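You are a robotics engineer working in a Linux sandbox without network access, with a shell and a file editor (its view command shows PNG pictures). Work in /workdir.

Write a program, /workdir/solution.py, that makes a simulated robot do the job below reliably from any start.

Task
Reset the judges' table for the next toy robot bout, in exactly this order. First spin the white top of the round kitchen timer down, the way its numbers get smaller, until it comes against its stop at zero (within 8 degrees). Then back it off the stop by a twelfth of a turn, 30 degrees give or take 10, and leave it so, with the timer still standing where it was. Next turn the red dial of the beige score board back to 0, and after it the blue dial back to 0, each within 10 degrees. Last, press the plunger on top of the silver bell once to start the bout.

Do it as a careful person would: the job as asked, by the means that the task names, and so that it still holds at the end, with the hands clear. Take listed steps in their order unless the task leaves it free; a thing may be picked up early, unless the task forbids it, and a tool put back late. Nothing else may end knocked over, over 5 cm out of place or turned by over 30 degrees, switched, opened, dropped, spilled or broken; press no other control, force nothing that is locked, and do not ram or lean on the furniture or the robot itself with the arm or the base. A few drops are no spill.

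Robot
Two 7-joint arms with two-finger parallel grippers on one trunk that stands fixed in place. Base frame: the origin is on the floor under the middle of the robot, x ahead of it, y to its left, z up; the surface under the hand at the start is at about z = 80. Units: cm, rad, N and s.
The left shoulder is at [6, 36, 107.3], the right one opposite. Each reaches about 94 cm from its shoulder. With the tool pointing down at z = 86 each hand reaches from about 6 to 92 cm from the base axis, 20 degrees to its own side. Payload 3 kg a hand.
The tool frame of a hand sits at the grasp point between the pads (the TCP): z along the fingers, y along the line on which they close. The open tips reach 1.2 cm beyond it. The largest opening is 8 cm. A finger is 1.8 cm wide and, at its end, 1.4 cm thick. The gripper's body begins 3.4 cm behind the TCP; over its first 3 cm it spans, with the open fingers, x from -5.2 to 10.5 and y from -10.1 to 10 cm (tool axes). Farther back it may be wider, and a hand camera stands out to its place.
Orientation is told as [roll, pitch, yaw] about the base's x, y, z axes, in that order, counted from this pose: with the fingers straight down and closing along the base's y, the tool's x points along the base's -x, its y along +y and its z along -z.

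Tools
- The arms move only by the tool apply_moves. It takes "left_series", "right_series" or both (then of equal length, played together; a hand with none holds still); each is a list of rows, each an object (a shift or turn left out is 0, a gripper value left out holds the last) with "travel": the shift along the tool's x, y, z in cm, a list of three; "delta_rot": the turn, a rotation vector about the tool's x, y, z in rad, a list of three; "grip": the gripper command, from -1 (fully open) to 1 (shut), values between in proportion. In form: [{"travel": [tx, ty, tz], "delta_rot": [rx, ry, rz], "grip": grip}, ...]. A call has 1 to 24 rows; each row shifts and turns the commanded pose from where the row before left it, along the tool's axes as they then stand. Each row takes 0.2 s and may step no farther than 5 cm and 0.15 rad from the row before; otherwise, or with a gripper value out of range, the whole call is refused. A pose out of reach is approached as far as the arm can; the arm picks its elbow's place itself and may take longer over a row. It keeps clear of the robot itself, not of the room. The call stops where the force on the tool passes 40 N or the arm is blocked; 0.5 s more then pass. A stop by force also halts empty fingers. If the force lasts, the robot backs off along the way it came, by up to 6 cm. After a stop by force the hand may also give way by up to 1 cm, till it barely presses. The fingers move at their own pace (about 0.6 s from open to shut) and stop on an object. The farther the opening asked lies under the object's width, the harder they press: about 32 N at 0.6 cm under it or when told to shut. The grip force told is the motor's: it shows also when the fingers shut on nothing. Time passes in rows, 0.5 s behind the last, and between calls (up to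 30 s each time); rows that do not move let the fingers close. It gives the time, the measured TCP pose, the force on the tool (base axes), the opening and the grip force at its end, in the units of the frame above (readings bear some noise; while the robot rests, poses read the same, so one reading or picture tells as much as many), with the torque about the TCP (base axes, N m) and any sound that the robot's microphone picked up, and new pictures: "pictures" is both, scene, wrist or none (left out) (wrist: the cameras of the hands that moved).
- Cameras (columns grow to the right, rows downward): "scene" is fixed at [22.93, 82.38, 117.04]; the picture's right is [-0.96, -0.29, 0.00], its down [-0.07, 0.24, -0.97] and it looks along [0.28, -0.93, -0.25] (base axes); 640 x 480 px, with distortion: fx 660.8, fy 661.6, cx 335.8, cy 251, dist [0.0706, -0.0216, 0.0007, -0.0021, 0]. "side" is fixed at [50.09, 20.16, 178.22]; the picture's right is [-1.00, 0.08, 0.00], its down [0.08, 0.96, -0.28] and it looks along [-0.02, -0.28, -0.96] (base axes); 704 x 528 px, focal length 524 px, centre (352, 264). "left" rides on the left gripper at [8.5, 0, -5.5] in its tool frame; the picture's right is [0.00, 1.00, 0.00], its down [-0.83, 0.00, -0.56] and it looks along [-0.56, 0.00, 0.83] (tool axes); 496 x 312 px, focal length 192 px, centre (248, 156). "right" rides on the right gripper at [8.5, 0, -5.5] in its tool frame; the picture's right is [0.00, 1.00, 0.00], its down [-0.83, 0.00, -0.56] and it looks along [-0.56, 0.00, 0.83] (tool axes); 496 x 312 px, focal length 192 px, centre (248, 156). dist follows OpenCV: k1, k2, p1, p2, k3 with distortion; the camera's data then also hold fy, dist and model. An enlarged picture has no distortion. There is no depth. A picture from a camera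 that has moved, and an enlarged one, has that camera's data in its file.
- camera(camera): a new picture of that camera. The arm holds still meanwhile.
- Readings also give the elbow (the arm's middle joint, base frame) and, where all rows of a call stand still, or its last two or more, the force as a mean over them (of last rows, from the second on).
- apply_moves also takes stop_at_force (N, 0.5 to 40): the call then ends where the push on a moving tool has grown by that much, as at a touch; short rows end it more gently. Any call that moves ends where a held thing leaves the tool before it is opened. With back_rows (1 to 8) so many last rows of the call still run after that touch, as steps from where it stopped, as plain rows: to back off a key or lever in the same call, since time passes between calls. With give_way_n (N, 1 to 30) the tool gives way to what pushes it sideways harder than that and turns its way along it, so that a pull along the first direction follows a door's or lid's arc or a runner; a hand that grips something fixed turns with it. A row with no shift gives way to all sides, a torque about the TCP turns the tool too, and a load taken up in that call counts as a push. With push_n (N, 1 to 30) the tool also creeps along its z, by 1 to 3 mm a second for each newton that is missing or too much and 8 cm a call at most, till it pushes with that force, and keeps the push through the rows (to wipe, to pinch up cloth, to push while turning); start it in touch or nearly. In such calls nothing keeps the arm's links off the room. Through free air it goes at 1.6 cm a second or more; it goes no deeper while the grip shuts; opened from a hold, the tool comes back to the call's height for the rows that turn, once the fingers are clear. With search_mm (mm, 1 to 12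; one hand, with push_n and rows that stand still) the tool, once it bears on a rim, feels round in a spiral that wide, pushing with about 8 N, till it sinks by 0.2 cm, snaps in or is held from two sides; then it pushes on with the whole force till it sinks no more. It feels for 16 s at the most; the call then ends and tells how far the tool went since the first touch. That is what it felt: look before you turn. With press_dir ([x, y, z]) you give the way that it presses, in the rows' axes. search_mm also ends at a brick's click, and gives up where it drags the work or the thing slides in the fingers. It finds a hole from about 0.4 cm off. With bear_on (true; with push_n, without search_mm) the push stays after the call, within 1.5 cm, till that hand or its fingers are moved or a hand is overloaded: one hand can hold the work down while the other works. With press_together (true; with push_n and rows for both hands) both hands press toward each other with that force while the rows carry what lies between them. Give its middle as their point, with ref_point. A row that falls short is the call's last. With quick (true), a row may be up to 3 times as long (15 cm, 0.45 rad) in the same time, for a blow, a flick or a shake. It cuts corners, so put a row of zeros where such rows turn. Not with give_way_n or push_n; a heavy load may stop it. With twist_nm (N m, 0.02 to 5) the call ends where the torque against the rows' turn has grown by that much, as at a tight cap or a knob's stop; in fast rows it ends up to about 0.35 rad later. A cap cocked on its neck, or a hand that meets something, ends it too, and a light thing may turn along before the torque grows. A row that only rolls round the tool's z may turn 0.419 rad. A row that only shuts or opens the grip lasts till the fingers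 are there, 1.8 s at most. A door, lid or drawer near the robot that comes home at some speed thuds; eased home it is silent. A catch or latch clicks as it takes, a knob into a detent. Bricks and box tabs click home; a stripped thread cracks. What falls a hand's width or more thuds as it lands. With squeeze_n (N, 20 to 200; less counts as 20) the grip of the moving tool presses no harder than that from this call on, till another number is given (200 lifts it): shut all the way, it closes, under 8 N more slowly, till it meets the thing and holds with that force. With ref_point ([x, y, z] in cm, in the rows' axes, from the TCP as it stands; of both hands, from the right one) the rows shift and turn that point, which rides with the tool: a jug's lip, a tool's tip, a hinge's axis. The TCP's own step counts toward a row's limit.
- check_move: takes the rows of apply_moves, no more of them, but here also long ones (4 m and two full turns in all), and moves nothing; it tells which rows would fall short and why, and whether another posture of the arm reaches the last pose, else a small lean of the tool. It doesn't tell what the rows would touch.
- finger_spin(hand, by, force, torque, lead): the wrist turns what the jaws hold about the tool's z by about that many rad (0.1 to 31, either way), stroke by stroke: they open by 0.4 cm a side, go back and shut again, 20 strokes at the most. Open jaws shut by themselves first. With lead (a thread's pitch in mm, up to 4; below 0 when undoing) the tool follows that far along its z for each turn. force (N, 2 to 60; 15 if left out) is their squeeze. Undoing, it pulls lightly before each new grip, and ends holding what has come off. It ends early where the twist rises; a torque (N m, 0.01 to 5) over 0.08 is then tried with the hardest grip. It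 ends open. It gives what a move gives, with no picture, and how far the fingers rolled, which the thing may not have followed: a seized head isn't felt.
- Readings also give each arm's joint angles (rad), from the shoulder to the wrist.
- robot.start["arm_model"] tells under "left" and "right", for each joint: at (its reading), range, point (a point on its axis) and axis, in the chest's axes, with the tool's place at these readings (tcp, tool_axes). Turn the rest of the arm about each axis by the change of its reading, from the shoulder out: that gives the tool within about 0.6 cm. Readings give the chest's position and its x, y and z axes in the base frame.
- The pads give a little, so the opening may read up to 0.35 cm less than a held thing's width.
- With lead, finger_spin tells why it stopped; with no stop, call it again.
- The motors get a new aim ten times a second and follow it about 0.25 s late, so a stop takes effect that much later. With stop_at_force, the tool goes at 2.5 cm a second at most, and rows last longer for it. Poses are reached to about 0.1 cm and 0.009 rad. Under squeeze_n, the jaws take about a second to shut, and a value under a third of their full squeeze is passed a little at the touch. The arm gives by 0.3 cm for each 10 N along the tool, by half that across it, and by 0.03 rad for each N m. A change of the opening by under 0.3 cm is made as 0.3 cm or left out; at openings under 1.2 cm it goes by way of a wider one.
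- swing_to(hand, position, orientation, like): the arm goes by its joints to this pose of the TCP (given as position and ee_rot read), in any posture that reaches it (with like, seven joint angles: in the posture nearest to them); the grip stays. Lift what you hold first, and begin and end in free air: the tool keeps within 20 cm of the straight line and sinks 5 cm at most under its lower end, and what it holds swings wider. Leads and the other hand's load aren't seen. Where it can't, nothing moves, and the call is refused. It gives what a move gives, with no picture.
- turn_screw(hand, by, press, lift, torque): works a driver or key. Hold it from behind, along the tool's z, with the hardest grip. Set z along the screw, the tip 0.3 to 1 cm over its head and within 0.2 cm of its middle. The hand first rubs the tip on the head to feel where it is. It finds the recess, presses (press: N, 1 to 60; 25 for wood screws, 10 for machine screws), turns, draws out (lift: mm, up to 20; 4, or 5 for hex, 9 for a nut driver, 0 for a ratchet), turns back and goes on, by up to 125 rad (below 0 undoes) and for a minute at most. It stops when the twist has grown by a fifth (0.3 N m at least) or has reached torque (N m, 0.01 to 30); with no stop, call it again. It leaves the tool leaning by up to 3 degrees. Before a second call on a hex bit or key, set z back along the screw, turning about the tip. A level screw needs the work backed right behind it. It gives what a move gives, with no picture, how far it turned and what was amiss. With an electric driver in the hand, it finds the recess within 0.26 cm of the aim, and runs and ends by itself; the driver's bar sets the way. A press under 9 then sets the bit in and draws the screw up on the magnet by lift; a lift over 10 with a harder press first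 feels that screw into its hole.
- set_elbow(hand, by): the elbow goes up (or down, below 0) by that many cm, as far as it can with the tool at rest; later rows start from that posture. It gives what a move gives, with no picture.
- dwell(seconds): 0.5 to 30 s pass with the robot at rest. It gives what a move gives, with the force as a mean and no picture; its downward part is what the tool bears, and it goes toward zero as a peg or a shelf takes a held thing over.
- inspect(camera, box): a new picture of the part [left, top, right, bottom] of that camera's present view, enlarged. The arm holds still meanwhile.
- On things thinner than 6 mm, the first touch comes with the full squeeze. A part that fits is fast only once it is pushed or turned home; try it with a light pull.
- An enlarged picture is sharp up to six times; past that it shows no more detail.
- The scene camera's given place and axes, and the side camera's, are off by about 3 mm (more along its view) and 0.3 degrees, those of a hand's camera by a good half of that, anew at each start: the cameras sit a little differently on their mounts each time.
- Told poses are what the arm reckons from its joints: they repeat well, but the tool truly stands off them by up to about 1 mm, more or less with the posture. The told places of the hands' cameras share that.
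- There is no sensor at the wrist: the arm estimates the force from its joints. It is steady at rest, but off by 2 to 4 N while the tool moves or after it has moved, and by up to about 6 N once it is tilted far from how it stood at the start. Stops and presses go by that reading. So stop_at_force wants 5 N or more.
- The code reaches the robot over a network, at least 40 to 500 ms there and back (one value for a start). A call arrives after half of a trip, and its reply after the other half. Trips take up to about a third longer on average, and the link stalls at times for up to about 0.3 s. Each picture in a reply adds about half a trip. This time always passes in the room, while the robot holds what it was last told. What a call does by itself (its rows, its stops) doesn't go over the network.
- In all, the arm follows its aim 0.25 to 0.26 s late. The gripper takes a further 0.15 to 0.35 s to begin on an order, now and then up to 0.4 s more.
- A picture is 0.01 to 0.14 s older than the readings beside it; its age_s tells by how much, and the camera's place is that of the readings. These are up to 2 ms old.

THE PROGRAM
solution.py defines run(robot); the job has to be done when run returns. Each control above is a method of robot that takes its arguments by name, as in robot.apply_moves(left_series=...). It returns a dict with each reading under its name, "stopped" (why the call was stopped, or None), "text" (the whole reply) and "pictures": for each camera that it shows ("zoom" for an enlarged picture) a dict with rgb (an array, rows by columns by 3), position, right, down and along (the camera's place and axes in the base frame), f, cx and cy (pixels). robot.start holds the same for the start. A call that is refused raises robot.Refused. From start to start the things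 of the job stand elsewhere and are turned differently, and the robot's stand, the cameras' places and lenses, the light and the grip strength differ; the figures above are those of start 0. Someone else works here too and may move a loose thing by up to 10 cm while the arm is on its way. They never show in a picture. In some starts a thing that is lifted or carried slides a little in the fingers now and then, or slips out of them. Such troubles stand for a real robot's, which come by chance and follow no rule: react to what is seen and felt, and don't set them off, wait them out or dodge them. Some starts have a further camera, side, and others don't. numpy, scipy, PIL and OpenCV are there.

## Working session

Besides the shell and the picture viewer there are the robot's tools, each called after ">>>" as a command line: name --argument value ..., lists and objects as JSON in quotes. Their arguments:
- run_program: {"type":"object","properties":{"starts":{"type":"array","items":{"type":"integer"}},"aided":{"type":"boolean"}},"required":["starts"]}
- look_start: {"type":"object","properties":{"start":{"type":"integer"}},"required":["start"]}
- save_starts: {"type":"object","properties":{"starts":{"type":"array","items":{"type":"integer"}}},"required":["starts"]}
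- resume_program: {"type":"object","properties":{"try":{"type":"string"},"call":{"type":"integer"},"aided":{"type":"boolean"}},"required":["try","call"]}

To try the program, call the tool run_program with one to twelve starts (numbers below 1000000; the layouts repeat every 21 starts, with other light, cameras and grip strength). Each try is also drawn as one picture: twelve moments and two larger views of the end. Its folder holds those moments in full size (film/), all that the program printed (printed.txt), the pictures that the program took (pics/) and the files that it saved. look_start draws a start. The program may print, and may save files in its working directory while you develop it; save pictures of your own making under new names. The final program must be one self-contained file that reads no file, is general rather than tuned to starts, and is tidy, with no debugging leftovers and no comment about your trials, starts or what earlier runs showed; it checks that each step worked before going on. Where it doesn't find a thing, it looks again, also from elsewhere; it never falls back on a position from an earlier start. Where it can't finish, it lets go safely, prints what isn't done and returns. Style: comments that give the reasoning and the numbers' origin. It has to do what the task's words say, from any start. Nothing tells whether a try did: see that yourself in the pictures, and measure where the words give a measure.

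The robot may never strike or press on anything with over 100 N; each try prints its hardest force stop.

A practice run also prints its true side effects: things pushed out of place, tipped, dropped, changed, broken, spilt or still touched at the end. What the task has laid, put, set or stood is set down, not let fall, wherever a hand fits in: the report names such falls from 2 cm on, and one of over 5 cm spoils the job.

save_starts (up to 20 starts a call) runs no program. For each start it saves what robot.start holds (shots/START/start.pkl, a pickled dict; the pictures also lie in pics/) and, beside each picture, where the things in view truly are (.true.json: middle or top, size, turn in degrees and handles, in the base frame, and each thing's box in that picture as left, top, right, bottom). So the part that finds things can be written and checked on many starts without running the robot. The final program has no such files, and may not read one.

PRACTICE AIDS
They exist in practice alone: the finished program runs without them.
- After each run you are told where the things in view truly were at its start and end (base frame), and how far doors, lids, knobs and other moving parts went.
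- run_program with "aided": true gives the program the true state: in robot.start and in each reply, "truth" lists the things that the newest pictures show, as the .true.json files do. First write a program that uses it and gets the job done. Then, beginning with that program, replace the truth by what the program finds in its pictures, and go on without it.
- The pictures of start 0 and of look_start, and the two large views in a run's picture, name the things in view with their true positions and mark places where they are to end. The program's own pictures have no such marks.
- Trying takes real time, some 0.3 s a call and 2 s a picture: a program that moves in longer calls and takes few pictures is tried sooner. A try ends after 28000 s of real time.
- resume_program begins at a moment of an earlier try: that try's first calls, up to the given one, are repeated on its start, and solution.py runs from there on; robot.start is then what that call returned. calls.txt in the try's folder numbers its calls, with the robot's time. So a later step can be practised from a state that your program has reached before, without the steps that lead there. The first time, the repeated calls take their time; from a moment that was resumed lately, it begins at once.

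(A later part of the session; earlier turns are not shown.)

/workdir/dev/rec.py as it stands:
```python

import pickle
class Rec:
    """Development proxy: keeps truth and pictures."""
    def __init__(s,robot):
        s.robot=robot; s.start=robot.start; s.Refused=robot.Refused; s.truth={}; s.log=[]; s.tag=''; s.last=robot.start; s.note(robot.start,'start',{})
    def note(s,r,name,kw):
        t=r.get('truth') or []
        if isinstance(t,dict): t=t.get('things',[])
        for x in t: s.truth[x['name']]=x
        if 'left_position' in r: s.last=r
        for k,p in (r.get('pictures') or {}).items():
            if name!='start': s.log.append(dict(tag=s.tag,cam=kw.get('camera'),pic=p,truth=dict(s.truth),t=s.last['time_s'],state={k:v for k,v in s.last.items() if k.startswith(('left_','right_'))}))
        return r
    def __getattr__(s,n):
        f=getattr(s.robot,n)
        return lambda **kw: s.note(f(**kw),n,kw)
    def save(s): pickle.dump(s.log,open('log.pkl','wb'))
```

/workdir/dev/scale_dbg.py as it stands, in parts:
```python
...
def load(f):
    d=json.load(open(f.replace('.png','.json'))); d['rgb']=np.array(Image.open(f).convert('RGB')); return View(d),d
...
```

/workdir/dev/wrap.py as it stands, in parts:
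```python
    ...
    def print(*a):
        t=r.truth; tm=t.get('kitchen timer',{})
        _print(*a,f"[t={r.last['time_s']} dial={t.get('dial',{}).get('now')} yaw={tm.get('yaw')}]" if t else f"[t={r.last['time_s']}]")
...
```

>>> resume_program --try "runs/018_start529" --call 107

```text
start 529: the program ran to its end; ended at 208 s after 0 calls; force stops 0; side effects: none; picture: runs/021_start529/film.png
truly, at the start (base frame, cm): dial middle [45.7, 9.9, 84.8], turned to 119.3 degrees (shut 0.0, open 355.0); red score dial middle [63.2, -6.7, 81.7], turned to 80.0 degrees (shut 0.0, open 200.0); blue score dial middle [63.9, -15.7, 81.7], turned to 40.0 degrees (shut 0.0, open 200.0); bell plunger middle [44.0, -5.4, 86.1], slid to -0.0 (shut 0.0, open 0.6); trophy cup middle [59.2, 17.2, 85.3], turned -95.0 degrees; blue armour brick middle [58.0, 38.3, 84.2], turned 15.0 degrees; grey scoop of the white robot middle [63.6, 39.8, 82.4], turned to -0.0 degrees (shut 0.0, open 70.0); kitchen timer middle [45.7, 9.9, 81.7], turned 51.0 degrees; white flipper toy robot middle [62.0, 39.4, 81.9], turned 15.0 degrees; white flipper toy robot rear wheels middle [58.4, 38.4, 81.1], turned to -0.0 degrees (shut 0.0, open 360.0); white flipper toy robot front wheels middle [62.7, 39.6, 81.1], turned to -0.0 degrees (shut 0.0, open 360.0); rubber stamp middle [90.4, 10.4, 83.8], turned -77.0 degrees; marker pen middle [85.1, 1.5, 80.9], turned -3.0 degrees; bout bell middle [44.0, -5.4, 82.6], turned -85.0 degrees; sponge middle [75.6, 43.3, 81.6]; index card middle [78.0, -9.7, 80.0], turned -82.0 degrees
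truly, at the end (base frame, cm): dial middle [46.1, 9.7, 84.8], turned to 26.6 degrees (shut 0.0, open 355.0); red score dial middle [63.0, -6.6, 81.7], turned to 0.2 degrees (shut 0.0, open 200.0); blue score dial middle [63.7, -15.7, 81.7], turned to -0.0 degrees (shut 0.0, open 200.0); bell plunger middle [44.0, -5.4, 86.1], slid to -0.0 (shut 0.0, open 0.6); bout bell middle [44.0, -5.4, 82.6], turned -85.0 degrees; kitchen timer middle [46.1, 9.7, 81.7], turned 53.0 degrees; trophy cup middle [59.2, 17.2, 85.3], turned -95.0 degrees; blue armour brick middle [58.0, 38.3, 84.2], turned 15.0 degrees; white flipper toy robot rear wheels middle [58.4, 38.4, 81.1], turned to -0.0 degrees (shut 0.0, open 360.0); white flipper toy robot middle [62.0, 39.4, 81.9], turned 15.0 degrees; grey scoop of the white robot middle [63.6, 39.8, 82.4], turned to -0.0 degrees (shut 0.0, open 70.0); white flipper toy robot front wheels middle [62.7, 39.6, 81.1], turned to -0.0 degrees (shut 0.0, open 360.0); index card middle [78.0, -9.7, 80.0], turned -82.0 degrees; sponge middle [75.6, 43.3, 81.6]; marker pen middle [85.1, 1.5, 80.9], turned -3.0 degrees
truly, parts that move: dial turns from 0 (shut) to 355 (open) degrees: 119.3 at the start, -0 to 119.3 on the way, 26.6 at the end; red score dial turns from 0 (shut) to 200 (open) degrees: 80 at the start, 0.2 to 80 on the way, 0.2 at the end; blue score dial turns from 0 (shut) to 200 (open) degrees: 40 at the start, -0 to 40 on the way, -0 at the end; bell plunger slides from 0 (shut) to 6 (open) mm: -0 at the start, -0 to -0 on the way, -0 at the end; grey scoop of the white robot turns from 0 (shut) to 70 (open) degrees: -0 at the start, -0 to -0 on the way, -0 at the end; white flipper toy robot rear wheels turns from 0 (shut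) to 360 (open) degrees: -0 at the start, -0 to -0 on the way, -0 at the end; white flipper toy robot front wheels turns from 0 (shut) to 360 (open) degrees: -0 at the start, -0 to -0 on the way, -0 at the end
None None
time_s: 207.9
right_position: [43.98, -5.48, 88.38]
right_ee_rot: [0.002, 0.0, 0.693]
right_ft_force: [0.4, -0.4, 2.6]
right_moment: [0.27, 0.12, 0.12]
right_opening: 0.0
right_grip_force: 20.6
right_joint angles: [0.567, 0.145, 0.108, 2.443, -0.026, 0.553, 0.002]
right_elbow: [16.21, -28.39, 137.4]
right joints allow a turn about the tool's z of: [2.094, -3.665]
```

>>> resume_program --try "runs/018_start953" --call 93

```text
start 953: the program ran to its end; ended at 194 s after 0 calls; force stops 1, the hardest at 40 N; side effects: bell button is still touched; picture: runs/022_start953/film.png
truly, at the start (base frame, cm): dial middle [40.5, 34.4, 84.8], turned to 119.3 degrees (shut 0.0, open 355.0); red score dial middle [69.0, -4.2, 81.7], turned to 80.0 degrees (shut 0.0, open 200.0); blue score dial middle [69.8, -13.2, 81.7], turned to 40.0 degrees (shut 0.0, open 200.0); bell plunger middle [49.8, -3.2, 86.1], slid to -0.0 (shut 0.0, open 0.6); blue armour brick middle [63.1, 40.8, 84.2], turned 16.0 degrees; white flipper toy robot rear wheels middle [63.5, 40.9, 81.1], turned to -0.0 degrees (shut 0.0, open 360.0); kitchen timer middle [40.5, 34.4, 81.7], turned 130.0 degrees; white flipper toy robot middle [67.0, 41.9, 81.9], turned 16.0 degrees; grey scoop of the white robot middle [68.7, 42.3, 82.4], turned to -0.0 degrees (shut 0.0, open 70.0); bout bell middle [49.8, -3.2, 82.6], turned -84.0 degrees; trophy cup middle [70.3, 8.8, 85.3], turned -94.0 degrees; index card middle [83.8, -6.9, 80.0], turned -81.0 degrees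; sponge middle [80.6, 46.0, 81.6]
truly, at the end (base frame, cm): dial middle [40.7, 34.3, 84.8], turned to 26.7 degrees (shut 0.0, open 355.0); red score dial middle [68.8, -4.1, 81.7], turned to 0.5 degrees (shut 0.0, open 200.0); blue score dial middle [69.7, -13.2, 81.7], turned to 0.0 degrees (shut 0.0, open 200.0); bell plunger middle [49.8, -3.2, 85.6], slid to 0.46 (shut 0.0, open 0.6); bout bell middle [49.8, -3.2, 82.6], turned -84.0 degrees; trophy cup middle [70.3, 8.8, 85.3], turned -94.0 degrees; blue armour brick middle [63.1, 40.8, 84.2], turned 16.0 degrees; kitchen timer middle [40.7, 34.3, 81.7], turned 136.0 degrees; white flipper toy robot rear wheels middle [63.5, 40.9, 81.1], turned to -0.0 degrees (shut 0.0, open 360.0); white flipper toy robot middle [67.0, 41.9, 81.9], turned 16.0 degrees; grey scoop of the white robot middle [68.7, 42.3, 82.4], turned to -0.0 degrees (shut 0.0, open 70.0); index card middle [83.8, -6.9, 80.0], turned -81.0 degrees; marker pen middle [90.8, 4.3, 80.9], turned -2.0 degrees; sponge middle [80.6, 46.0, 81.6]
truly, parts that move: dial turns from 0 (shut) to 355 (open) degrees: 119.3 at the start, -0 to 119.3 on the way, 26.7 at the end; red score dial turns from 0 (shut) to 200 (open) degrees: 80 at the start, 0.5 to 80 on the way, 0.5 at the end; blue score dial turns from 0 (shut) to 200 (open) degrees: 40 at the start, 0 to 40 on the way, 0 at the end; bell plunger slides from 0 (shut) to 6 (open) mm: -0 at the start, -0 to 5.2 on the way, 4.6 at the end; white flipper toy robot rear wheels turns from 0 (shut) to 360 (open) degrees: -0 at the start, -0 to -0 on the way, -0 at the end; grey scoop of the white robot turns from 0 (shut) to 70 (open) degrees: -0 at the start, -0 to -0 on the way, -0 at the end
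stopped in row 4 (right hand): the force on the tool passed its limit at 40 N (the readings are from after the stop); the commanded pose is now the measured one click
time_s: 193.5
right_position: [49.77, -3.39, 87.12]
right_ee_rot: [0.002, 0.002, 0.696]
right_ft_force: [0.8, -0.3, 3.5]
right_moment: [0.01, -0.06, 0.1]
right_opening: 0.0
right_grip_force: 0.0
right_joint angles: [0.616, 0.307, 0.024, 2.238, -0.01, 0.6, -0.051]
right_elbow: [20.1, -25.81, 134.91]
right joints allow a turn about the tool's z of: [2.793, -4.189]
heard: click
stops so far: 1, the hardest at 40 N
stopped in row 4 (right hand): the force on the tool passed its limit at 40 N (the readings are from after the stop); the commanded pose is now the measured one
```

```bash
cd /workdir && cat > solution.py <<'E'
def run(robot):
    def pl(r):
        t=r.get('truth') or []
        if isinstance(t,dict): t=t.get('things',[])
        return [x.get('now') for x in t if x['name']=='bell plunger']
    for d in [0.6]+[0.1]*11:
        r=robot.apply_moves(right_series=[{'travel':[0,0,d/2]}]*2+[{},{}],pictures='wrist')
        print(r['right_position'][2],r['right_mean force'],r.get('heard'),r['stopped'],pl(r))
    r=robot.apply_moves(right_series=[{'travel':[0,0,-2]}]*3); print(r.get('heard'))
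E
```

```text
(no output)
```

>>> resume_program --try "runs/018_start529" --call 107 --aided true

```text
start 529: the program ran to its end; ended at 229 s after 13 calls; force stops 0; side effects: none; picture: runs/023_start529/film.png
truly, at the start (base frame, cm): dial middle [45.7, 9.9, 84.8], turned to 119.3 degrees (shut 0.0, open 355.0); red score dial middle [63.2, -6.7, 81.7], turned to 80.0 degrees (shut 0.0, open 200.0); blue score dial middle [63.9, -15.7, 81.7], turned to 40.0 degrees (shut 0.0, open 200.0); bell plunger middle [44.0, -5.4, 86.1], slid to -0.0 (shut 0.0, open 0.6); trophy cup middle [59.2, 17.2, 85.3], turned -95.0 degrees; blue armour brick middle [58.0, 38.3, 84.2], turned 15.0 degrees; grey scoop of the white robot middle [63.6, 39.8, 82.4], turned to -0.0 degrees (shut 0.0, open 70.0); kitchen timer middle [45.7, 9.9, 81.7], turned 51.0 degrees; white flipper toy robot middle [62.0, 39.4, 81.9], turned 15.0 degrees; white flipper toy robot rear wheels middle [58.4, 38.4, 81.1], turned to -0.0 degrees (shut 0.0, open 360.0); white flipper toy robot front wheels middle [62.7, 39.6, 81.1], turned to -0.0 degrees (shut 0.0, open 360.0); rubber stamp middle [90.4, 10.4, 83.8], turned -77.0 degrees; marker pen middle [85.1, 1.5, 80.9], turned -3.0 degrees; bout bell middle [44.0, -5.4, 82.6], turned -85.0 degrees; sponge middle [75.6, 43.3, 81.6]; index card middle [78.0, -9.7, 80.0], turned -82.0 degrees
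truly, at the end (base frame, cm): dial middle [46.1, 9.7, 84.8], turned to 24.5 degrees (shut 0.0, open 355.0); red score dial middle [63.0, -6.6, 81.7], turned to 0.2 degrees (shut 0.0, open 200.0); blue score dial middle [63.7, -15.7, 81.7], turned to -0.0 degrees (shut 0.0, open 200.0); bell plunger middle [44.0, -5.4, 86.1], slid to -0.0 (shut 0.0, open 0.6); bout bell middle [44.0, -5.4, 82.6], turned -85.0 degrees; kitchen timer middle [46.1, 9.7, 81.7], turned 53.0 degrees; blue armour brick middle [58.0, 38.3, 84.2], turned 15.0 degrees; trophy cup middle [59.2, 17.2, 85.3], turned -95.0 degrees; white flipper toy robot rear wheels middle [58.4, 38.4, 81.1], turned to -0.0 degrees (shut 0.0, open 360.0); white flipper toy robot middle [62.0, 39.4, 81.9], turned 15.0 degrees; grey scoop of the white robot middle [63.6, 39.8, 82.4], turned to -0.0 degrees (shut 0.0, open 70.0); white flipper toy robot front wheels middle [62.7, 39.6, 81.1], turned to -0.0 degrees (shut 0.0, open 360.0); index card middle [78.0, -9.7, 80.0], turned -82.0 degrees; sponge middle [75.6, 43.3, 81.6]; blue armour brick middle [57.7, 75.7, 84.2], turned 30.0 degrees; green flipper toy robot rear wheels middle [58.0, 75.9, 81.1], turned to -0.0 degrees (shut 0.0, open 360.0)
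truly, parts that move: dial turns from 0 (shut) to 355 (open) degrees: 119.3 at the start, 24.5 to 119.3 on the way, 24.5 at the end; red score dial turns from 0 (shut) to 200 (open) degrees: 80 at the start, 0.2 to 80 on the way, 0.2 at the end; blue score dial turns from 0 (shut) to 200 (open) degrees: 40 at the start, -0 to 40 on the way, -0 at the end; bell plunger slides from 0 (shut) to 6 (open) mm: -0 at the start, -0 to 6 on the way, -0 at the end; grey scoop of the white robot turns from 0 (shut) to 70 (open) degrees: -0 at the start, -0 to -0 on the way, -0 at the end; white flipper toy robot rear wheels turns from 0 (shut) to 360 (open) degrees: -0 at the start, -0 to -0 on the way, -0 at the end; white flipper toy robot front wheels turns from 0 (shut) to 360 (open) degrees: -0 at the start, -0 to -0 on the way, -0 at the end; green flipper toy robot rear wheels turns from 0 (shut) to 360 (open) degrees: -0 at the start, -0 to -0 on the way, -0 at the end
87.77 [-0.25, -0.69, 1.72] None None [-0.0]
87.69 [0.13, -1.0, 2.18] None None [-0.0]
87.6 [0.2, -0.42, 2.72] None None [0.0]
87.51 [0.22, -0.66, 2.78] None None [0.08]
87.37 [0.18, -0.93, 3.35] None None [0.22]
87.32 [0.3, -0.78, 3.76] None None [0.28]
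87.24 [0.34, -0.72, 3.98] None None [0.36]
87.15 [0.12, -0.69, 4.3] click None [0.45]
87.02 [0.16, -0.68, 4.57] None None [0.58]
86.99 [0.01, -0.9, 5.44] None None [0.6]
86.99 [-0.7, -1.48, 7.82] None None [0.6]
86.99 [-1.38, -2.06, 10.22] None None [0.6]
None
```

```bash
cd /workdir && cat > solution.py <<'E'
def run(robot):
    def p(r): print(r.get('time_s'),r.get('left_position'),r.get('left_ee_rot'),r.get('left_joint angles'),r['stopped'])
    p(robot.start)
    for k in range(5):
        r=robot.inspect(camera='left',box=[200,60,300,160]); z=r['pictures']['zoom']; print(list(r),z['position'],z['along'],z['age_s'])
    p(robot.dwell(seconds=1))
E
python3 - <<'E'
import json
for n in (32,34,37): print(json.load(open(f'/workdir/runs/018_start847/pics/{n:03d}_zoom.json')))
E
```

```text
{'position': [51.11, 12.46, 100.63], 'right': [-0.4871, -0.8733, -0.0104], 'down': [-0.6183, 0.3364, 0.7103], 'along': [-0.6168, 0.3524, -0.7038], 'f': 672.4, 'cx': 505.7, 'cy': 192.8, 'age_s': 0.029}
{'position': [56.57, 34.76, 100.6], 'right': [0.5078, -0.8614, -0.0012], 'down': [-0.6032, -0.3566, 0.7135], 'along': [-0.6151, -0.3616, -0.7007], 'f': 767.3, 'cx': 248.0, 'cy': 148.0, 'age_s': 0.031}
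{'position': [34.29, 40.44, 100.68], 'right': [-0.0164, 0.9999, 0.0009], 'down': [0.7017, 0.0108, 0.7124], 'along': [0.7124, 0.0123, -0.7017], 'f': 421.5, 'cx': 544.9, 'cy': 294.4, 'age_s': 0.043}
```

>>> resume_program --try "runs/018_start847" --call 30

```text
start 847: the program ran to its end; ended at 50 s after 6 calls; force stops 0; side effects: none; picture: runs/024_start847/film.png
truly, at the start (base frame, cm): dial middle [42.7, 26.5, 84.8], turned to 119.3 degrees (shut 0.0, open 355.0); red score dial middle [66.8, -16.3, 81.7], turned to 80.0 degrees (shut 0.0, open 200.0); blue score dial middle [65.9, -25.3, 81.7], turned to 40.0 degrees (shut 0.0, open 200.0); bell plunger middle [48.1, -11.9, 86.1], slid to -0.0 (shut 0.0, open 0.6); trophy cup middle [66.7, 6.8, 85.3], turned -105.0 degrees; blue armour brick middle [69.2, 29.0, 84.2], turned 5.0 degrees; kitchen timer middle [42.7, 26.5, 81.7], turned 37.0 degrees; white flipper toy robot rear wheels middle [69.6, 29.0, 81.1], turned to -0.0 degrees (shut 0.0, open 360.0); bout bell middle [48.1, -11.9, 82.6], turned -95.0 degrees; white flipper toy robot middle [73.2, 29.3, 81.9], turned 5.0 degrees; grey scoop of the white robot middle [74.9, 29.5, 82.4], turned to -0.0 degrees (shut 0.0, open 70.0); index card middle [80.9, -21.7, 80.0], turned -92.0 degrees
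truly, at the end (base frame, cm): dial middle [42.7, 26.5, 84.8], turned to 114.2 degrees (shut 0.0, open 355.0); red score dial middle [66.8, -16.3, 81.7], turned to 80.0 degrees (shut 0.0, open 200.0); blue score dial middle [65.9, -25.3, 81.7], turned to 40.0 degrees (shut 0.0, open 200.0); bell plunger middle [48.1, -11.9, 86.1], slid to -0.0 (shut 0.0, open 0.6); kitchen timer middle [42.7, 26.5, 81.7], turned 37.0 degrees; blue armour brick middle [69.2, 29.0, 84.2], turned 5.0 degrees; white flipper toy robot rear wheels middle [69.6, 29.0, 81.1], turned to -0.0 degrees (shut 0.0, open 360.0); white flipper toy robot middle [73.2, 29.3, 81.9], turned 5.0 degrees; grey scoop of the white robot middle [74.9, 29.5, 82.4], turned to -0.0 degrees (shut 0.0, open 70.0); blue armour brick middle [75.1, 65.8, 84.2], turned 20.0 degrees; trophy cup middle [66.7, 6.8, 85.3], turned -105.0 degrees; green flipper toy robot rear wheels middle [75.4, 66.0, 81.1], turned to -0.0 degrees (shut 0.0, open 360.0); bout bell middle [48.1, -11.9, 82.6], turned -95.0 degrees
truly, parts that move: dial turns from 0 (shut) to 355 (open) degrees: 119.3 at the start, 114.2 to 119.3 on the way, 114.2 at the end; red score dial turns from 0 (shut) to 200 (open) degrees: 80 at the start, 80 to 80 on the way, 80 at the end; blue score dial turns from 0 (shut) to 200 (open) degrees: 40 at the start, 40 to 40 on the way, 40 at the end; bell plunger slides from 0 (shut) to 6 (open) mm: -0 at the start, -0 to -0 on the way, -0 at the end; white flipper toy robot rear wheels turns from 0 (shut) to 360 (open) degrees: -0 at the start, -0 to -0 on the way, -0 at the end; grey scoop of the white robot turns from 0 (shut) to 70 (open) degrees: -0 at the start, -0 to -0 on the way, -0 at the end; green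 flipper toy robot rear wheels turns from 0 (shut) to 360 (open) degrees: -0 at the start, -0 to -0 on the way, -0 at the end; kitchen scale tare button slides from 0 (shut) to 2 (open) mm: -0 at the start, -0 to -0 on the way, -0 at the end
47.1 [43.7, 40.59, 96.93] [0.0, -0.198, 0.015] [-0.003, -0.438, -0.143, 2.871, -0.073, 0.51, -0.065] None
['stopped', 'text', '3.12 times; it has an f, cx and cy of its own', 'pictures'] [ 34.29  40.42 100.68] [ 0.7122  0.0119 -0.7018] 0.033
['stopped', 'text', '3.12 times; it has an f, cx and cy of its own', 'pictures'] [ 34.29  40.42 100.68] [ 0.7121  0.0115 -0.7019] 0.022
['stopped', 'text', '3.12 times; it has an f, cx and cy of its own', 'pictures'] [ 34.29  40.42 100.68] [ 0.7121  0.0114 -0.702 ] 0.046
['stopped', 'text', '3.12 times; it has an f, cx and cy of its own', 'pictures'] [ 34.29  40.42 100.68] [ 0.7121  0.0114 -0.702 ] 0.049
['stopped', 'text', '3.12 times; it has an f, cx and cy of its own', 'pictures'] [ 34.29  40.42 100.68] [ 0.7121  0.0114 -0.7019] 0.039
50.2 [43.7, 40.58, 96.93] [0.0, -0.197, 0.012] [-0.003, -0.438, -0.143, 2.871, -0.073, 0.511, -0.066] None
```

```bash
cd /workdir && cat > solution.py <<'E'
from PIL import Image
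def run(robot):
    W=Image.new('RGB',(992,624))
    for k,h in enumerate((71,71,45,32)):
        r=robot.inspect(camera='left',box=[104-h,max(0,91-h),104+h,91+h]); z=r['pictures']['zoom']; print(z['f'],z['cx'],z['cy'],z['age_s'])
        W.paste(Image.fromarray(z['rgb']),(k%2*496,k//2*312))
        if k==0: robot.dwell(seconds=1)
    W.save('cmp.png')
E
```

```text
(no output)
```

>>> resume_program --try "runs/018_start847" --call 30

```text
start 847: the program ran to its end; ended at 50 s after 5 calls; force stops 0; side effects: none; picture: runs/025_start847/film.png
truly, at the start (base frame, cm): dial middle [42.7, 26.5, 84.8], turned to 119.3 degrees (shut 0.0, open 355.0); red score dial middle [66.8, -16.3, 81.7], turned to 80.0 degrees (shut 0.0, open 200.0); blue score dial middle [65.9, -25.3, 81.7], turned to 40.0 degrees (shut 0.0, open 200.0); bell plunger middle [48.1, -11.9, 86.1], slid to -0.0 (shut 0.0, open 0.6); trophy cup middle [66.7, 6.8, 85.3], turned -105.0 degrees; blue armour brick middle [69.2, 29.0, 84.2], turned 5.0 degrees; kitchen timer middle [42.7, 26.5, 81.7], turned 37.0 degrees; white flipper toy robot rear wheels middle [69.6, 29.0, 81.1], turned to -0.0 degrees (shut 0.0, open 360.0); bout bell middle [48.1, -11.9, 82.6], turned -95.0 degrees; white flipper toy robot middle [73.2, 29.3, 81.9], turned 5.0 degrees; grey scoop of the white robot middle [74.9, 29.5, 82.4], turned to -0.0 degrees (shut 0.0, open 70.0); index card middle [80.9, -21.7, 80.0], turned -92.0 degrees
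truly, at the end (base frame, cm): dial middle [42.7, 26.5, 84.8], turned to 114.3 degrees (shut 0.0, open 355.0); red score dial middle [66.8, -16.3, 81.7], turned to 80.0 degrees (shut 0.0, open 200.0); blue score dial middle [65.9, -25.3, 81.7], turned to 40.0 degrees (shut 0.0, open 200.0); bell plunger middle [48.1, -11.9, 86.1], slid to -0.0 (shut 0.0, open 0.6); kitchen timer middle [42.7, 26.5, 81.7], turned 37.0 degrees; blue armour brick middle [69.2, 29.0, 84.2], turned 5.0 degrees; white flipper toy robot rear wheels middle [69.6, 29.0, 81.1], turned to -0.0 degrees (shut 0.0, open 360.0); white flipper toy robot middle [73.2, 29.3, 81.9], turned 5.0 degrees; grey scoop of the white robot middle [74.9, 29.5, 82.4], turned to -0.0 degrees (shut 0.0, open 70.0); blue armour brick middle [75.1, 65.8, 84.2], turned 20.0 degrees; trophy cup middle [66.7, 6.8, 85.3], turned -105.0 degrees; green flipper toy robot rear wheels middle [75.4, 66.0, 81.1], turned to -0.0 degrees (shut 0.0, open 360.0); bout bell middle [48.1, -11.9, 82.6], turned -95.0 degrees
truly, parts that move: dial turns from 0 (shut) to 355 (open) degrees: 119.3 at the start, 114.3 to 119.3 on the way, 114.3 at the end; red score dial turns from 0 (shut) to 200 (open) degrees: 80 at the start, 80 to 80 on the way, 80 at the end; blue score dial turns from 0 (shut) to 200 (open) degrees: 40 at the start, 40 to 40 on the way, 40 at the end; bell plunger slides from 0 (shut) to 6 (open) mm: -0 at the start, -0 to -0 on the way, -0 at the end; white flipper toy robot rear wheels turns from 0 (shut) to 360 (open) degrees: -0 at the start, -0 to -0 on the way, -0 at the end; grey scoop of the white robot turns from 0 (shut) to 70 (open) degrees: -0 at the start, -0 to -0 on the way, -0 at the end; green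 flipper toy robot rear wheels turns from 0 (shut) to 360 (open) degrees: -0 at the start, -0 to -0 on the way, -0 at the end
421.5 544.9 298.8 0.033
421.5 544.9 298.8 0.025
665.0 747.2 381.3 0.038
935.1 950.0 472.9 0.051
```

View /workdir/runs/025_start847/cmp.png

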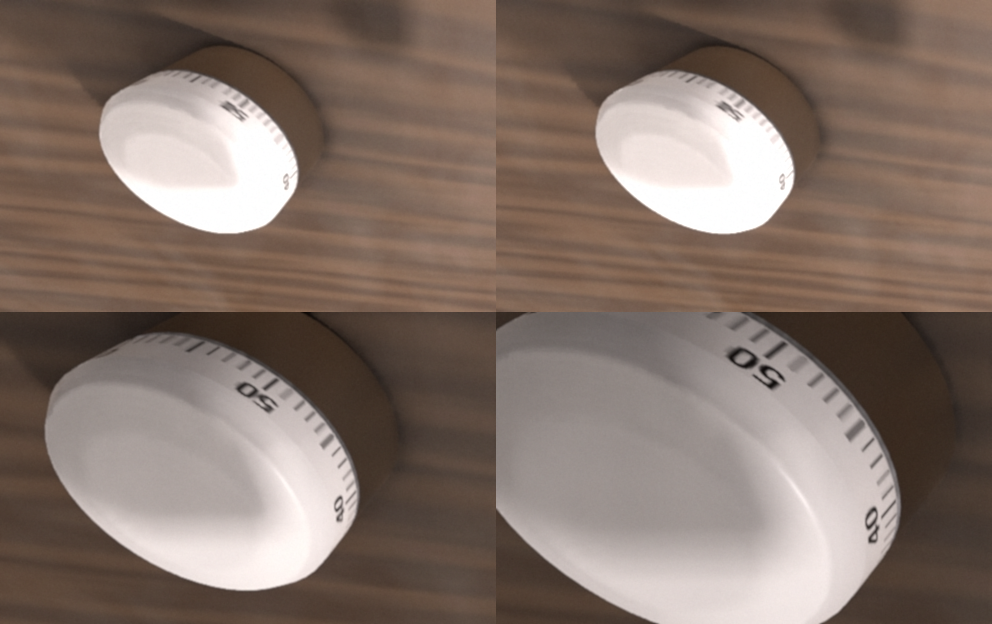

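```bash
cd /workdir && cat > solution.py <<'E'
def run(robot):
    def st(r):
        t=r.get('truth') or []
        if isinstance(t,dict): t=t.get('things',[])
        return [(x.get('now'),x.get('yaw')) for x in t if x['name'] in('dial','kitchen timer')]
    print(robot.start['left_ft_force'],robot.start['left_moment'],robot.start['left_ee_rot'])
    for k in range(9):
        r=robot.apply_moves(left_series=[{'delta_rot':[0,0,-0.14]}]*3,pictures='wrist')
        print(r['left_position'][2],round(r['left_ee_rot'][2]*57.3),r['left_ft_force'],r['left_moment'],r['stopped'],st(r))
E
```

```text
(no output)
```

>>> resume_program --try "runs/018_start847" --call 37 --aided true

```text
start 847: the program ran to its end; ended at 74 s after 9 calls; force stops 0; side effects: timer is still touched; timer/top is still touched; picture: runs/026_start847/film.png
truly, at the start (base frame, cm): dial middle [42.7, 26.5, 84.8], turned to 119.3 degrees (shut 0.0, open 355.0); red score dial middle [66.8, -16.3, 81.7], turned to 80.0 degrees (shut 0.0, open 200.0); blue score dial middle [65.9, -25.3, 81.7], turned to 40.0 degrees (shut 0.0, open 200.0); bell plunger middle [48.1, -11.9, 86.1], slid to -0.0 (shut 0.0, open 0.6); trophy cup middle [66.7, 6.8, 85.3], turned -105.0 degrees; blue armour brick middle [69.2, 29.0, 84.2], turned 5.0 degrees; kitchen timer middle [42.7, 26.5, 81.7], turned 37.0 degrees; white flipper toy robot rear wheels middle [69.6, 29.0, 81.1], turned to -0.0 degrees (shut 0.0, open 360.0); bout bell middle [48.1, -11.9, 82.6], turned -95.0 degrees; white flipper toy robot middle [73.2, 29.3, 81.9], turned 5.0 degrees; grey scoop of the white robot middle [74.9, 29.5, 82.4], turned to -0.0 degrees (shut 0.0, open 70.0); index card middle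 [80.9, -21.7, 80.0], turned -92.0 degrees
truly, at the end (base frame, cm): dial middle [42.7, 26.5, 84.8], turned to 0.0 degrees (shut 0.0, open 355.0); red score dial middle [66.8, -16.3, 81.7], turned to 80.0 degrees (shut 0.0, open 200.0); blue score dial middle [65.9, -25.3, 81.7], turned to 40.0 degrees (shut 0.0, open 200.0); bell plunger middle [48.1, -11.9, 86.1], slid to -0.0 (shut 0.0, open 0.6); kitchen timer middle [42.7, 26.5, 81.7], turned 137.0 degrees; blue armour brick middle [69.2, 29.0, 84.2], turned 5.0 degrees; white flipper toy robot rear wheels middle [69.6, 29.0, 81.1], turned to -0.0 degrees (shut 0.0, open 360.0); white flipper toy robot middle [73.2, 29.3, 81.9], turned 5.0 degrees; trophy cup middle [66.7, 6.8, 85.3], turned -105.0 degrees; white flipper toy robot front wheels middle [73.9, 29.4, 81.1], turned to -0.0 degrees (shut 0.0, open 360.0); grey scoop of the white robot middle [74.9, 29.5, 82.4], turned to -0.0 degrees (shut 0.0, open 70.0); bout bell middle [48.1, -11.9, 82.6], turned -95.0 degrees; sponge middle [87.4, 30.9, 81.6]
truly, parts that move: dial turns from 0 (shut) to 355 (open) degrees: 119.3 at the start, -0 to 119.3 on the way, 0 at the end; red score dial turns from 0 (shut) to 200 (open) degrees: 80 at the start, 80 to 80 on the way, 80 at the end; blue score dial turns from 0 (shut) to 200 (open) degrees: 40 at the start, 40 to 40 on the way, 40 at the end; bell plunger slides from 0 (shut) to 6 (open) mm: -0 at the start, -0 to -0 on the way, -0 at the end; white flipper toy robot rear wheels turns from 0 (shut) to 360 (open) degrees: -0 at the start, -0 to -0 on the way, -0 at the end; grey scoop of the white robot turns from 0 (shut) to 70 (open) degrees: -0 at the start, -0 to -0 on the way, -0 at the end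; green flipper toy robot rear wheels turns from 0 (shut) to 360 (open) degrees: -0 at the start, -0 to -0 on the way, -0 at the end; white flipper toy robot front wheels turns from 0 (shut) to 360 (open) degrees: -0 at the start, -0 to -0 on the way, -0 at the end
[-5.7, 6.3, 24.8] [0.03, 0.23, 0.23] [-0.002, 0.0, -2.789]
85.22 -136 [-5.4, 5.5, 26.1] [-0.03, 0.35, -0.03] None [(90.9, None), (None, 38.0)]
85.21 -112 [-4.2, 4.0, 21.5] [-0.17, 0.2, 0.03] None [(67.2, None), (None, 38.0)]
85.2 -88 [-4.1, 4.6, 20.1] [0.05, 0.11, -0.08] None [(43.3, None), (None, 38.0)]
85.09 -64 [-2.8, 2.5, 17.5] [-0.15, 0.24, -0.11] None [(21.3, None), (None, 39.0)]
85.04 -40 [-3.8, 2.9, 18.8] [-0.17, 0.12, -0.03] None [(-0.0, None), (None, 41.0)]
84.79 -16 [2.1, 1.6, 9.0] [0.03, 0.35, -0.04] None [(-0.0, None), (None, 65.0)]
84.66 8 [-2.4, 1.5, 12.1] [0.52, 0.29, 0.14] None [(0.0, None), (None, 89.0)]
84.62 32 [0.2, 1.0, 5.2] [0.15, 0.37, 0.08] None [(0.0, None), (None, 113.0)]
84.61 56 [2.4, -0.3, 2.2] [-0.05, 0.29, -0.03] None [(-0.0, None), (None, 137.0)]
```

```bash
cd /workdir && cat build.sh && wc -l src/*.py && cat src/p1_base.py src/p2_vision.py
```

```text
#!/bin/sh
cd /workdir
cat src/p1_base.py src/p2_vision.py src/p3_arm.py src/p4_job.py > solution.py
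if [ "$1" = dev ]; then cat dev/rec.py dev/wrap.py >> solution.py; fi
   89 src/p1_base.py
  196 src/p2_vision.py
  318 src/p3_arm.py
  377 src/p4_job.py
  980 total
"""Reset the judges' table: kitchen timer, red dial, blue dial, bell.

Everything is found with the two hand cameras. Each step looks first, acts on what it has just
seen, and checks the result before the next one begins. The timer's top and the knobs are gripped
from above and turned with the wrist; the bell is pressed with the shut fingers.

Lengths are in cm, angles in rad; azimuths and turns count counter-clockwise as seen from above.
"""
import itertools
import math
from collections import namedtuple

import cv2
import numpy as np
from scipy import ndimage
from scipy.spatial.transform import Rotation

DEG = math.pi / 180
TABLE = 80.0    # height of the table's top in the base frame

# The hand's lowest corner is at most 1.5 below the TCP and the tallest thing on the table, the
# trophy, ends at TABLE + 10.5: from this TCP height on the hand passes over everything.
TRAVEL_Z = TABLE + 13.5

# Pitch at which a hand camera looks straight down: it looks along [-0.56, 0, 0.83] of the tool.
CAMERA_DOWN = math.atan2(0.56, 0.83)

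# A pose without roll keeps the line on which the fingers close level. At yaw 0 the camera is on
# the robot's side of the hand; a positive pitch leans the wrist away from the camera.
Pose = namedtuple("Pose", "position yaw pitch")

# An upright cylinder that the hand has to stay out of.
Column = namedtuple("Column", "xy radius top")


class Trouble(Exception):
    """A step cannot be done, or did not work."""


def wrap(angle):
    return (angle + math.pi) % (2 * math.pi) - math.pi


def heading(vector):
    return math.atan2(vector[1], vector[0])


def direction(azimuth):
    return np.stack([np.cos(azimuth), np.sin(azimuth)], axis=-1)


def at_height(xy, z):
    """Points of the room from their xy and their height, or heights."""
    xy = np.asarray(xy, float)
    return np.concatenate([xy, np.broadcast_to(np.asarray(z, float)[..., None], xy.shape[:-1] + (1,))], axis=-1)


def tool_axes(yaw, pitch, roll=0.0):
    """The tool's x, y and z as columns, in the base frame."""
    return Rotation.from_euler("xyz", [roll, pitch, yaw]).as_matrix() * [-1.0, 1.0, -1.0]


class View:
    """An undistorted picture together with the place of its camera."""

    def __init__(self, picture, shift=0.0):
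        self.rgb = np.asarray(picture["rgb"], np.float32)
        self.eye = np.asarray(picture["position"], float) + shift
        self.axes = np.array([picture[name] for name in ("right", "down", "along")], float)
        self.focal = picture["f"]
        self.middle = np.array([picture["cx"], picture["cy"]], float)

    def colours(self, points):
        """Colours at a grid of points of the room; NaN where the picture does not reach."""
        seen = (points - self.eye) @ self.axes.T
        pixels = self.middle - 0.5 + self.focal * seen[..., :2] / np.maximum(seen[..., 2:], 1e-3)
        return cv2.remap(self.rgb, pixels.clip(-9, 9999).astype(np.float32), None, cv2.INTER_LINEAR,
                         borderMode=cv2.BORDER_CONSTANT, borderValue=(np.nan,) * 3)

    def plan(self, centre, half, z, step):
        """The level plane at height z as seen from above: the xy of each cell, and its colour."""
        offsets = np.arange(-half, half + step / 2, step)
        xy = np.stack(np.meshgrid(offsets, offsets, indexing="ij"), axis=-1) + np.asarray(centre)[:2]
        return xy, self.colours(at_height(xy, z))

    def carry(self, xy, z, onto_z):
        """Where points at height z appear on the level plane at onto_z."""
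        return self.eye[:2] + (xy - self.eye[:2]) * ((self.eye[2] - onto_z) / (self.eye[2] - z))


# ---------------------------------------------------------------------------------------------
# Seeing
# ---------------------------------------------------------------------------------------------
# Colours are judged as shares of a pixel's sum, so that light and shadow do not matter.

def total(rgb):
    return rgb.sum(axis=-1) + 15.0      # the 15 keeps the grain of black pixels from counting


def whiteness(rgb):
    """The weakest channel, as a logarithm: a step in it is the same in dim and in bright light."""
    return np.log(rgb.min(axis=-1) + 10.0)


def redness(rgb):
    """Red over green, less green over blue: brown, beige and gold then count for nothing."""
    return (rgb[..., 0] - rgb[..., 1] - np.maximum(rgb[..., 1] - rgb[..., 2], 0)) / total(rgb)


def blueness(rgb):
    return (rgb[..., 2] - rgb[..., 0]) / total(rgb)


def goldness(rgb):
    """Red and green over blue; gold has about 1.3 times as much red as green."""
    return (np.minimum(rgb[..., 0], 1.3 * rgb[..., 1]) - rgb[..., 2]) / total(rgb)


# A round thing: the feature by which it stands out, the least contrast in it, the radius of the
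# close picture taken of it, and its outline as (radius, z) pairs, the first of which is the plane
# where it is looked for. Sizes were measured in enlarged pictures. Of the timer this is the white
# top; of the bell, the bright patch in which its dome mirrors the room; of a dial, the knob.
Round = namedtuple("Round", "name feature contrast frame profile")
TIMER = Round("timer", whiteness, 0.12, 4.6, ((3.15, TABLE + 5.0), (3.15, TABLE + 3.45), (2.5, TABLE + 6.1)))
BELL = Round("bell", whiteness, 0.12, 5.5, ((3.0, TABLE + 2.9),))
TROPHY = Round("trophy", goldness, 0.1, 6.5, ((3.15, TABLE + 10.5), (2.9, TABLE + 7.5)))
RED = Round("red dial", redness, 0.15, 3.5, ((1.1, TABLE + 2.2), (1.1, TABLE + 1.3)))
BLUE = Round("blue dial", blueness, 0.15, 3.5, ((1.1, TABLE + 2.2), (1.1, TABLE + 1.3)))
DIALS = RED, BLUE


def spots(view, thing, centre, half, count=4):
    """Likely places of a round thing, best first: where it stands out against most sides."""
    radius, z = thing.profile[0]
    step = radius / 6
    xy, rgb = view.plan(centre, half + 2 * radius, z, step)
    values = thing.feature(cv2.GaussianBlur(rgb, (3, 3), 0))
    # Compare a ring well inside the outline with one well outside it, in 16 directions. The
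    # worst quarter of them is left out: there a neighbour or a glint may spoil the edge.
    steps = []
    for way in direction(np.arange(0, 360, 22.5) * DEG) * radius / step:
        inner, outer = (np.roll(values, np.round(-k * way).astype(int), (0, 1)) for k in (0.6, 1.45))
        steps.append(np.nan_to_num(inner - outer))
    score = cv2.blur(np.percentile(steps, 25, axis=0), (3, 3))
    score[np.abs(xy - np.asarray(centre)[:2]).max(axis=-1) > half] = 0
    peaks = (score == ndimage.maximum_filter(score, 13)) & (score > thing.contrast)
    return list(xy[peaks][np.argsort(-score[peaks])][:count])


def fit_outline(view, thing, centre):
    """Fits the thing's silhouette to the edges near centre.

    Returns the centre, how much larger than the model the outline is, and the share of the
    outline that lies on an edge.
    """
    radii, heights = np.array(thing.profile).T
    radii = radii * (view.eye[2] - heights[0]) / (view.eye[2] - heights)
    normals = direction(np.arange(0, 360, 5) * DEG)
    design = np.c_[normals, np.ones(len(normals))]
    size = radii[0]
    for reach in (0.4 * size, 0.25 * size, 0.12 * size):
        # Seen on one level plane each circle of the profile stays a circle; the silhouette is
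        # made of whichever of them reaches farthest in a direction.
        circles = np.array([view.carry(centre, z, heights[0]) for z in heights])
        farthest = np.argmax(normals @ circles.T + radii, axis=1)
        offsets = np.arange(-reach, reach, 0.02)
        xy = circles[farthest, None] + (radii[farthest, None] + offsets)[..., None] * normals[:, None]
        values = thing.feature(view.colours(at_height(xy, heights[0])))
        fall = np.nan_to_num(-ndimage.gaussian_filter1d(values, 3, axis=1, order=1, mode="nearest"))
        edges = offsets[fall.argmax(axis=1)]
        # A step of 1 smoothed over 3 samples falls by 0.13 a sample; blur takes some of that.
        sharp = fall.max(axis=1) > 0.06 * thing.contrast
        if sharp.mean() < 0.3:
            return centre, 0.0, 0.0
        weights = sharp * 1.0
        for scale in np.geomspace(reach, 0.06, 8):
            fit = np.linalg.lstsq(design * weights[:, None], edges * weights, rcond=None)[0]
            misfit = edges - design @ fit
            weights = sharp / (1 + (misfit / scale) ** 2)
        centre = centre + fit[:2]
    return centre, fit[2], np.mean(sharp & (np.abs(misfit) < 0.04 * size))


def mirrors(view, centre, z):
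    """Whether a bright disc is full of fine detail: some 7 % on the bell, 1 % on the timer."""
    grey = view.plan(centre, 1.5, z, 0.04)[1].mean(axis=-1)
    detail = cv2.GaussianBlur(grey, (0, 0), 1.5) - cv2.GaussianBlur(grey, (0, 0), 6)
    return np.abs(detail).mean() / grey.mean() > 0.028


def recognise(view, thing, near):
    """The thing's xy if this close picture shows it within 1.5 cm of near, else None."""
    radius, z = thing.profile[0]
    for spot in spots(view, thing, near, 1.5)[:1] + [near]:
        centre, oversize, share = fit_outline(view, thing, spot)
        # A finger, a handle or a pointer may hide a third of the outline, but its size must fit.
        if share > 0.6 and abs(oversize) < 0.12 * radius:
            if thing not in (TIMER, BELL) or mirrors(view, centre, z) == (thing is BELL):
                return centre
    return None


def read_scale(view, centre):
    """Azimuths of the timer's red mark and of its number 0; None for what this side does not show."""
    # The wall is unrolled in steps of half a degree. Beyond some 55 degrees from the line of
    # sight it is too foreshortened to be trusted.
    aside = np.arange(-66, 66, 0.5) * DEG
    azimuths = heading(view.eye[:2] - centre) + aside

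    def unrolled(low, high):
        heights = TABLE + np.arange(low, high, 0.025)
        ring = centre + TIMER.profile[0][0] * direction(azimuths)
        return np.nan_to_num(view.colours(at_height(np.tile(ring, (len(heights), 1, 1)), heights[:, None])))

    # The mark is a red line on the brown base, just under the seam at a height of 3.4.
    red = ndimage.gaussian_filter1d(redness(unrolled(2.6, 3.2)).mean(axis=0), 2)
    peak = red.argmax()
    mark = azimuths[peak] if red[peak] - np.median(red) > 0.12 and abs(aside[peak]) < 56 * DEG else None

    # The numbers stand above the ticks, 60 degrees apart. All but 0 have two digits, so the 0
    # is known by its width: its ink spreads by 2.3 degrees, that of the others by 4.3.
    grey = unrolled(4.45, 4.9).mean(axis=-1)
    ink = (1 - grey / (ndimage.grey_closing(grey, size=(1, 25)) + 1)).mean(axis=0)
    ink = np.maximum(ink - np.median(ink) - 0.02, 0)
    broad = ndimage.gaussian_filter1d(ink, 8)
    zero = None
    for peak in np.flatnonzero((broad == ndimage.maximum_filter1d(broad, 61)) & (broad > 0.03)):
        weights = ink * (np.abs(aside - aside[peak]) < 12 * DEG)
        middle = np.average(aside, weights=weights)
        spread = math.sqrt(np.average((aside - middle) ** 2, weights=weights))
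        if abs(middle) < 52 * DEG and 1.5 * DEG < spread < 3.3 * DEG:
            zero = azimuths[0] - aside[0] + middle
    return mark, zero


def strongest_azimuth(values, azimuths, width):
    """Middle of the highest hump of values round a circle, and how far it stands above the rest."""
    values = np.nan_to_num(values - np.nanmedian(values))
    peak = ndimage.gaussian_filter1d(values, 2, mode="wrap").argmax()
    aside = wrap(azimuths - azimuths[peak])
    weights = np.maximum(values - values[peak] / 3, 0) * (np.abs(aside) < width)
    return azimuths[peak] + (aside @ weights) / (weights.sum() + 1e-9), values[peak]


def read_pointer(view, dial, centre):
    """Azimuth of a score dial's pointer, or None: it lies between the knob and the printed digits."""
    azimuths = np.arange(0, 360, 2) * DEG
    xy = centre + np.linspace(1.5, 1.9, 9)[:, None, None] * direction(azimuths)
    azimuth, strength = strongest_azimuth(dial.feature(view.colours(at_height(xy, TABLE + 1.5))).mean(axis=0),
                                          azimuths, 25 * DEG)
    return azimuth if strength > dial.contrast else None


def read_handles(view, centre):
    """Azimuth of the line through the trophy's two handles, or None."""
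    azimuths = np.arange(0, 360, 2) * DEG
    xy = centre + np.linspace(4.3, 4.9, 7)[:, None, None] * direction(azimuths)
    # At this radius and height there is nothing but the handles, and they come as an opposite pair.
    gold = goldness(view.colours(at_height(xy, TABLE + 8.5))).mean(axis=0)
    gold = ndimage.maximum_filter1d(gold, 3, mode="wrap")
    azimuth, strength = strongest_azimuth(np.minimum(gold, np.roll(gold, 90)), azimuths, 15 * DEG)
    return azimuth if strength > TROPHY.contrast / 2 else None


# One measurement of a thing's place: xy as found at height z, by a camera at eye on a tool
# with these axes.
Sighting = namedtuple("Sighting", "xy z eye axes")


def reconcile(sightings):
    """Finds the camera's mounting error from sightings of one thing with the hand turned differently.

    A camera that sits off its told place shifts what it sees by an amount that turns with the
    hand. Returns the thing's xy, that error in tool axes and the largest disagreement left.
    """
    rows = []
    for sighting in sightings:
        slope = (sighting.xy - sighting.eye[:2]) / (sighting.z - sighting.eye[2])
        rows.append(np.c_[np.eye(2), -np.c_[np.eye(2), -slope] @ sighting.axes])
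    design, seen = np.vstack(rows), np.concatenate([sighting.xy for sighting in sightings])
    # A sighting is good to about 0.04 and the mount to about 0.2: the ratio holds the error small.
    prior = np.c_[np.zeros((3, 2)), 0.2 * np.eye(3)]
    fit = np.linalg.lstsq(np.vstack([design, prior]), np.r_[seen, 0, 0, 0], rcond=None)[0]
    return fit[:2], fit[2:], np.abs(design @ fit - seen).max()
```

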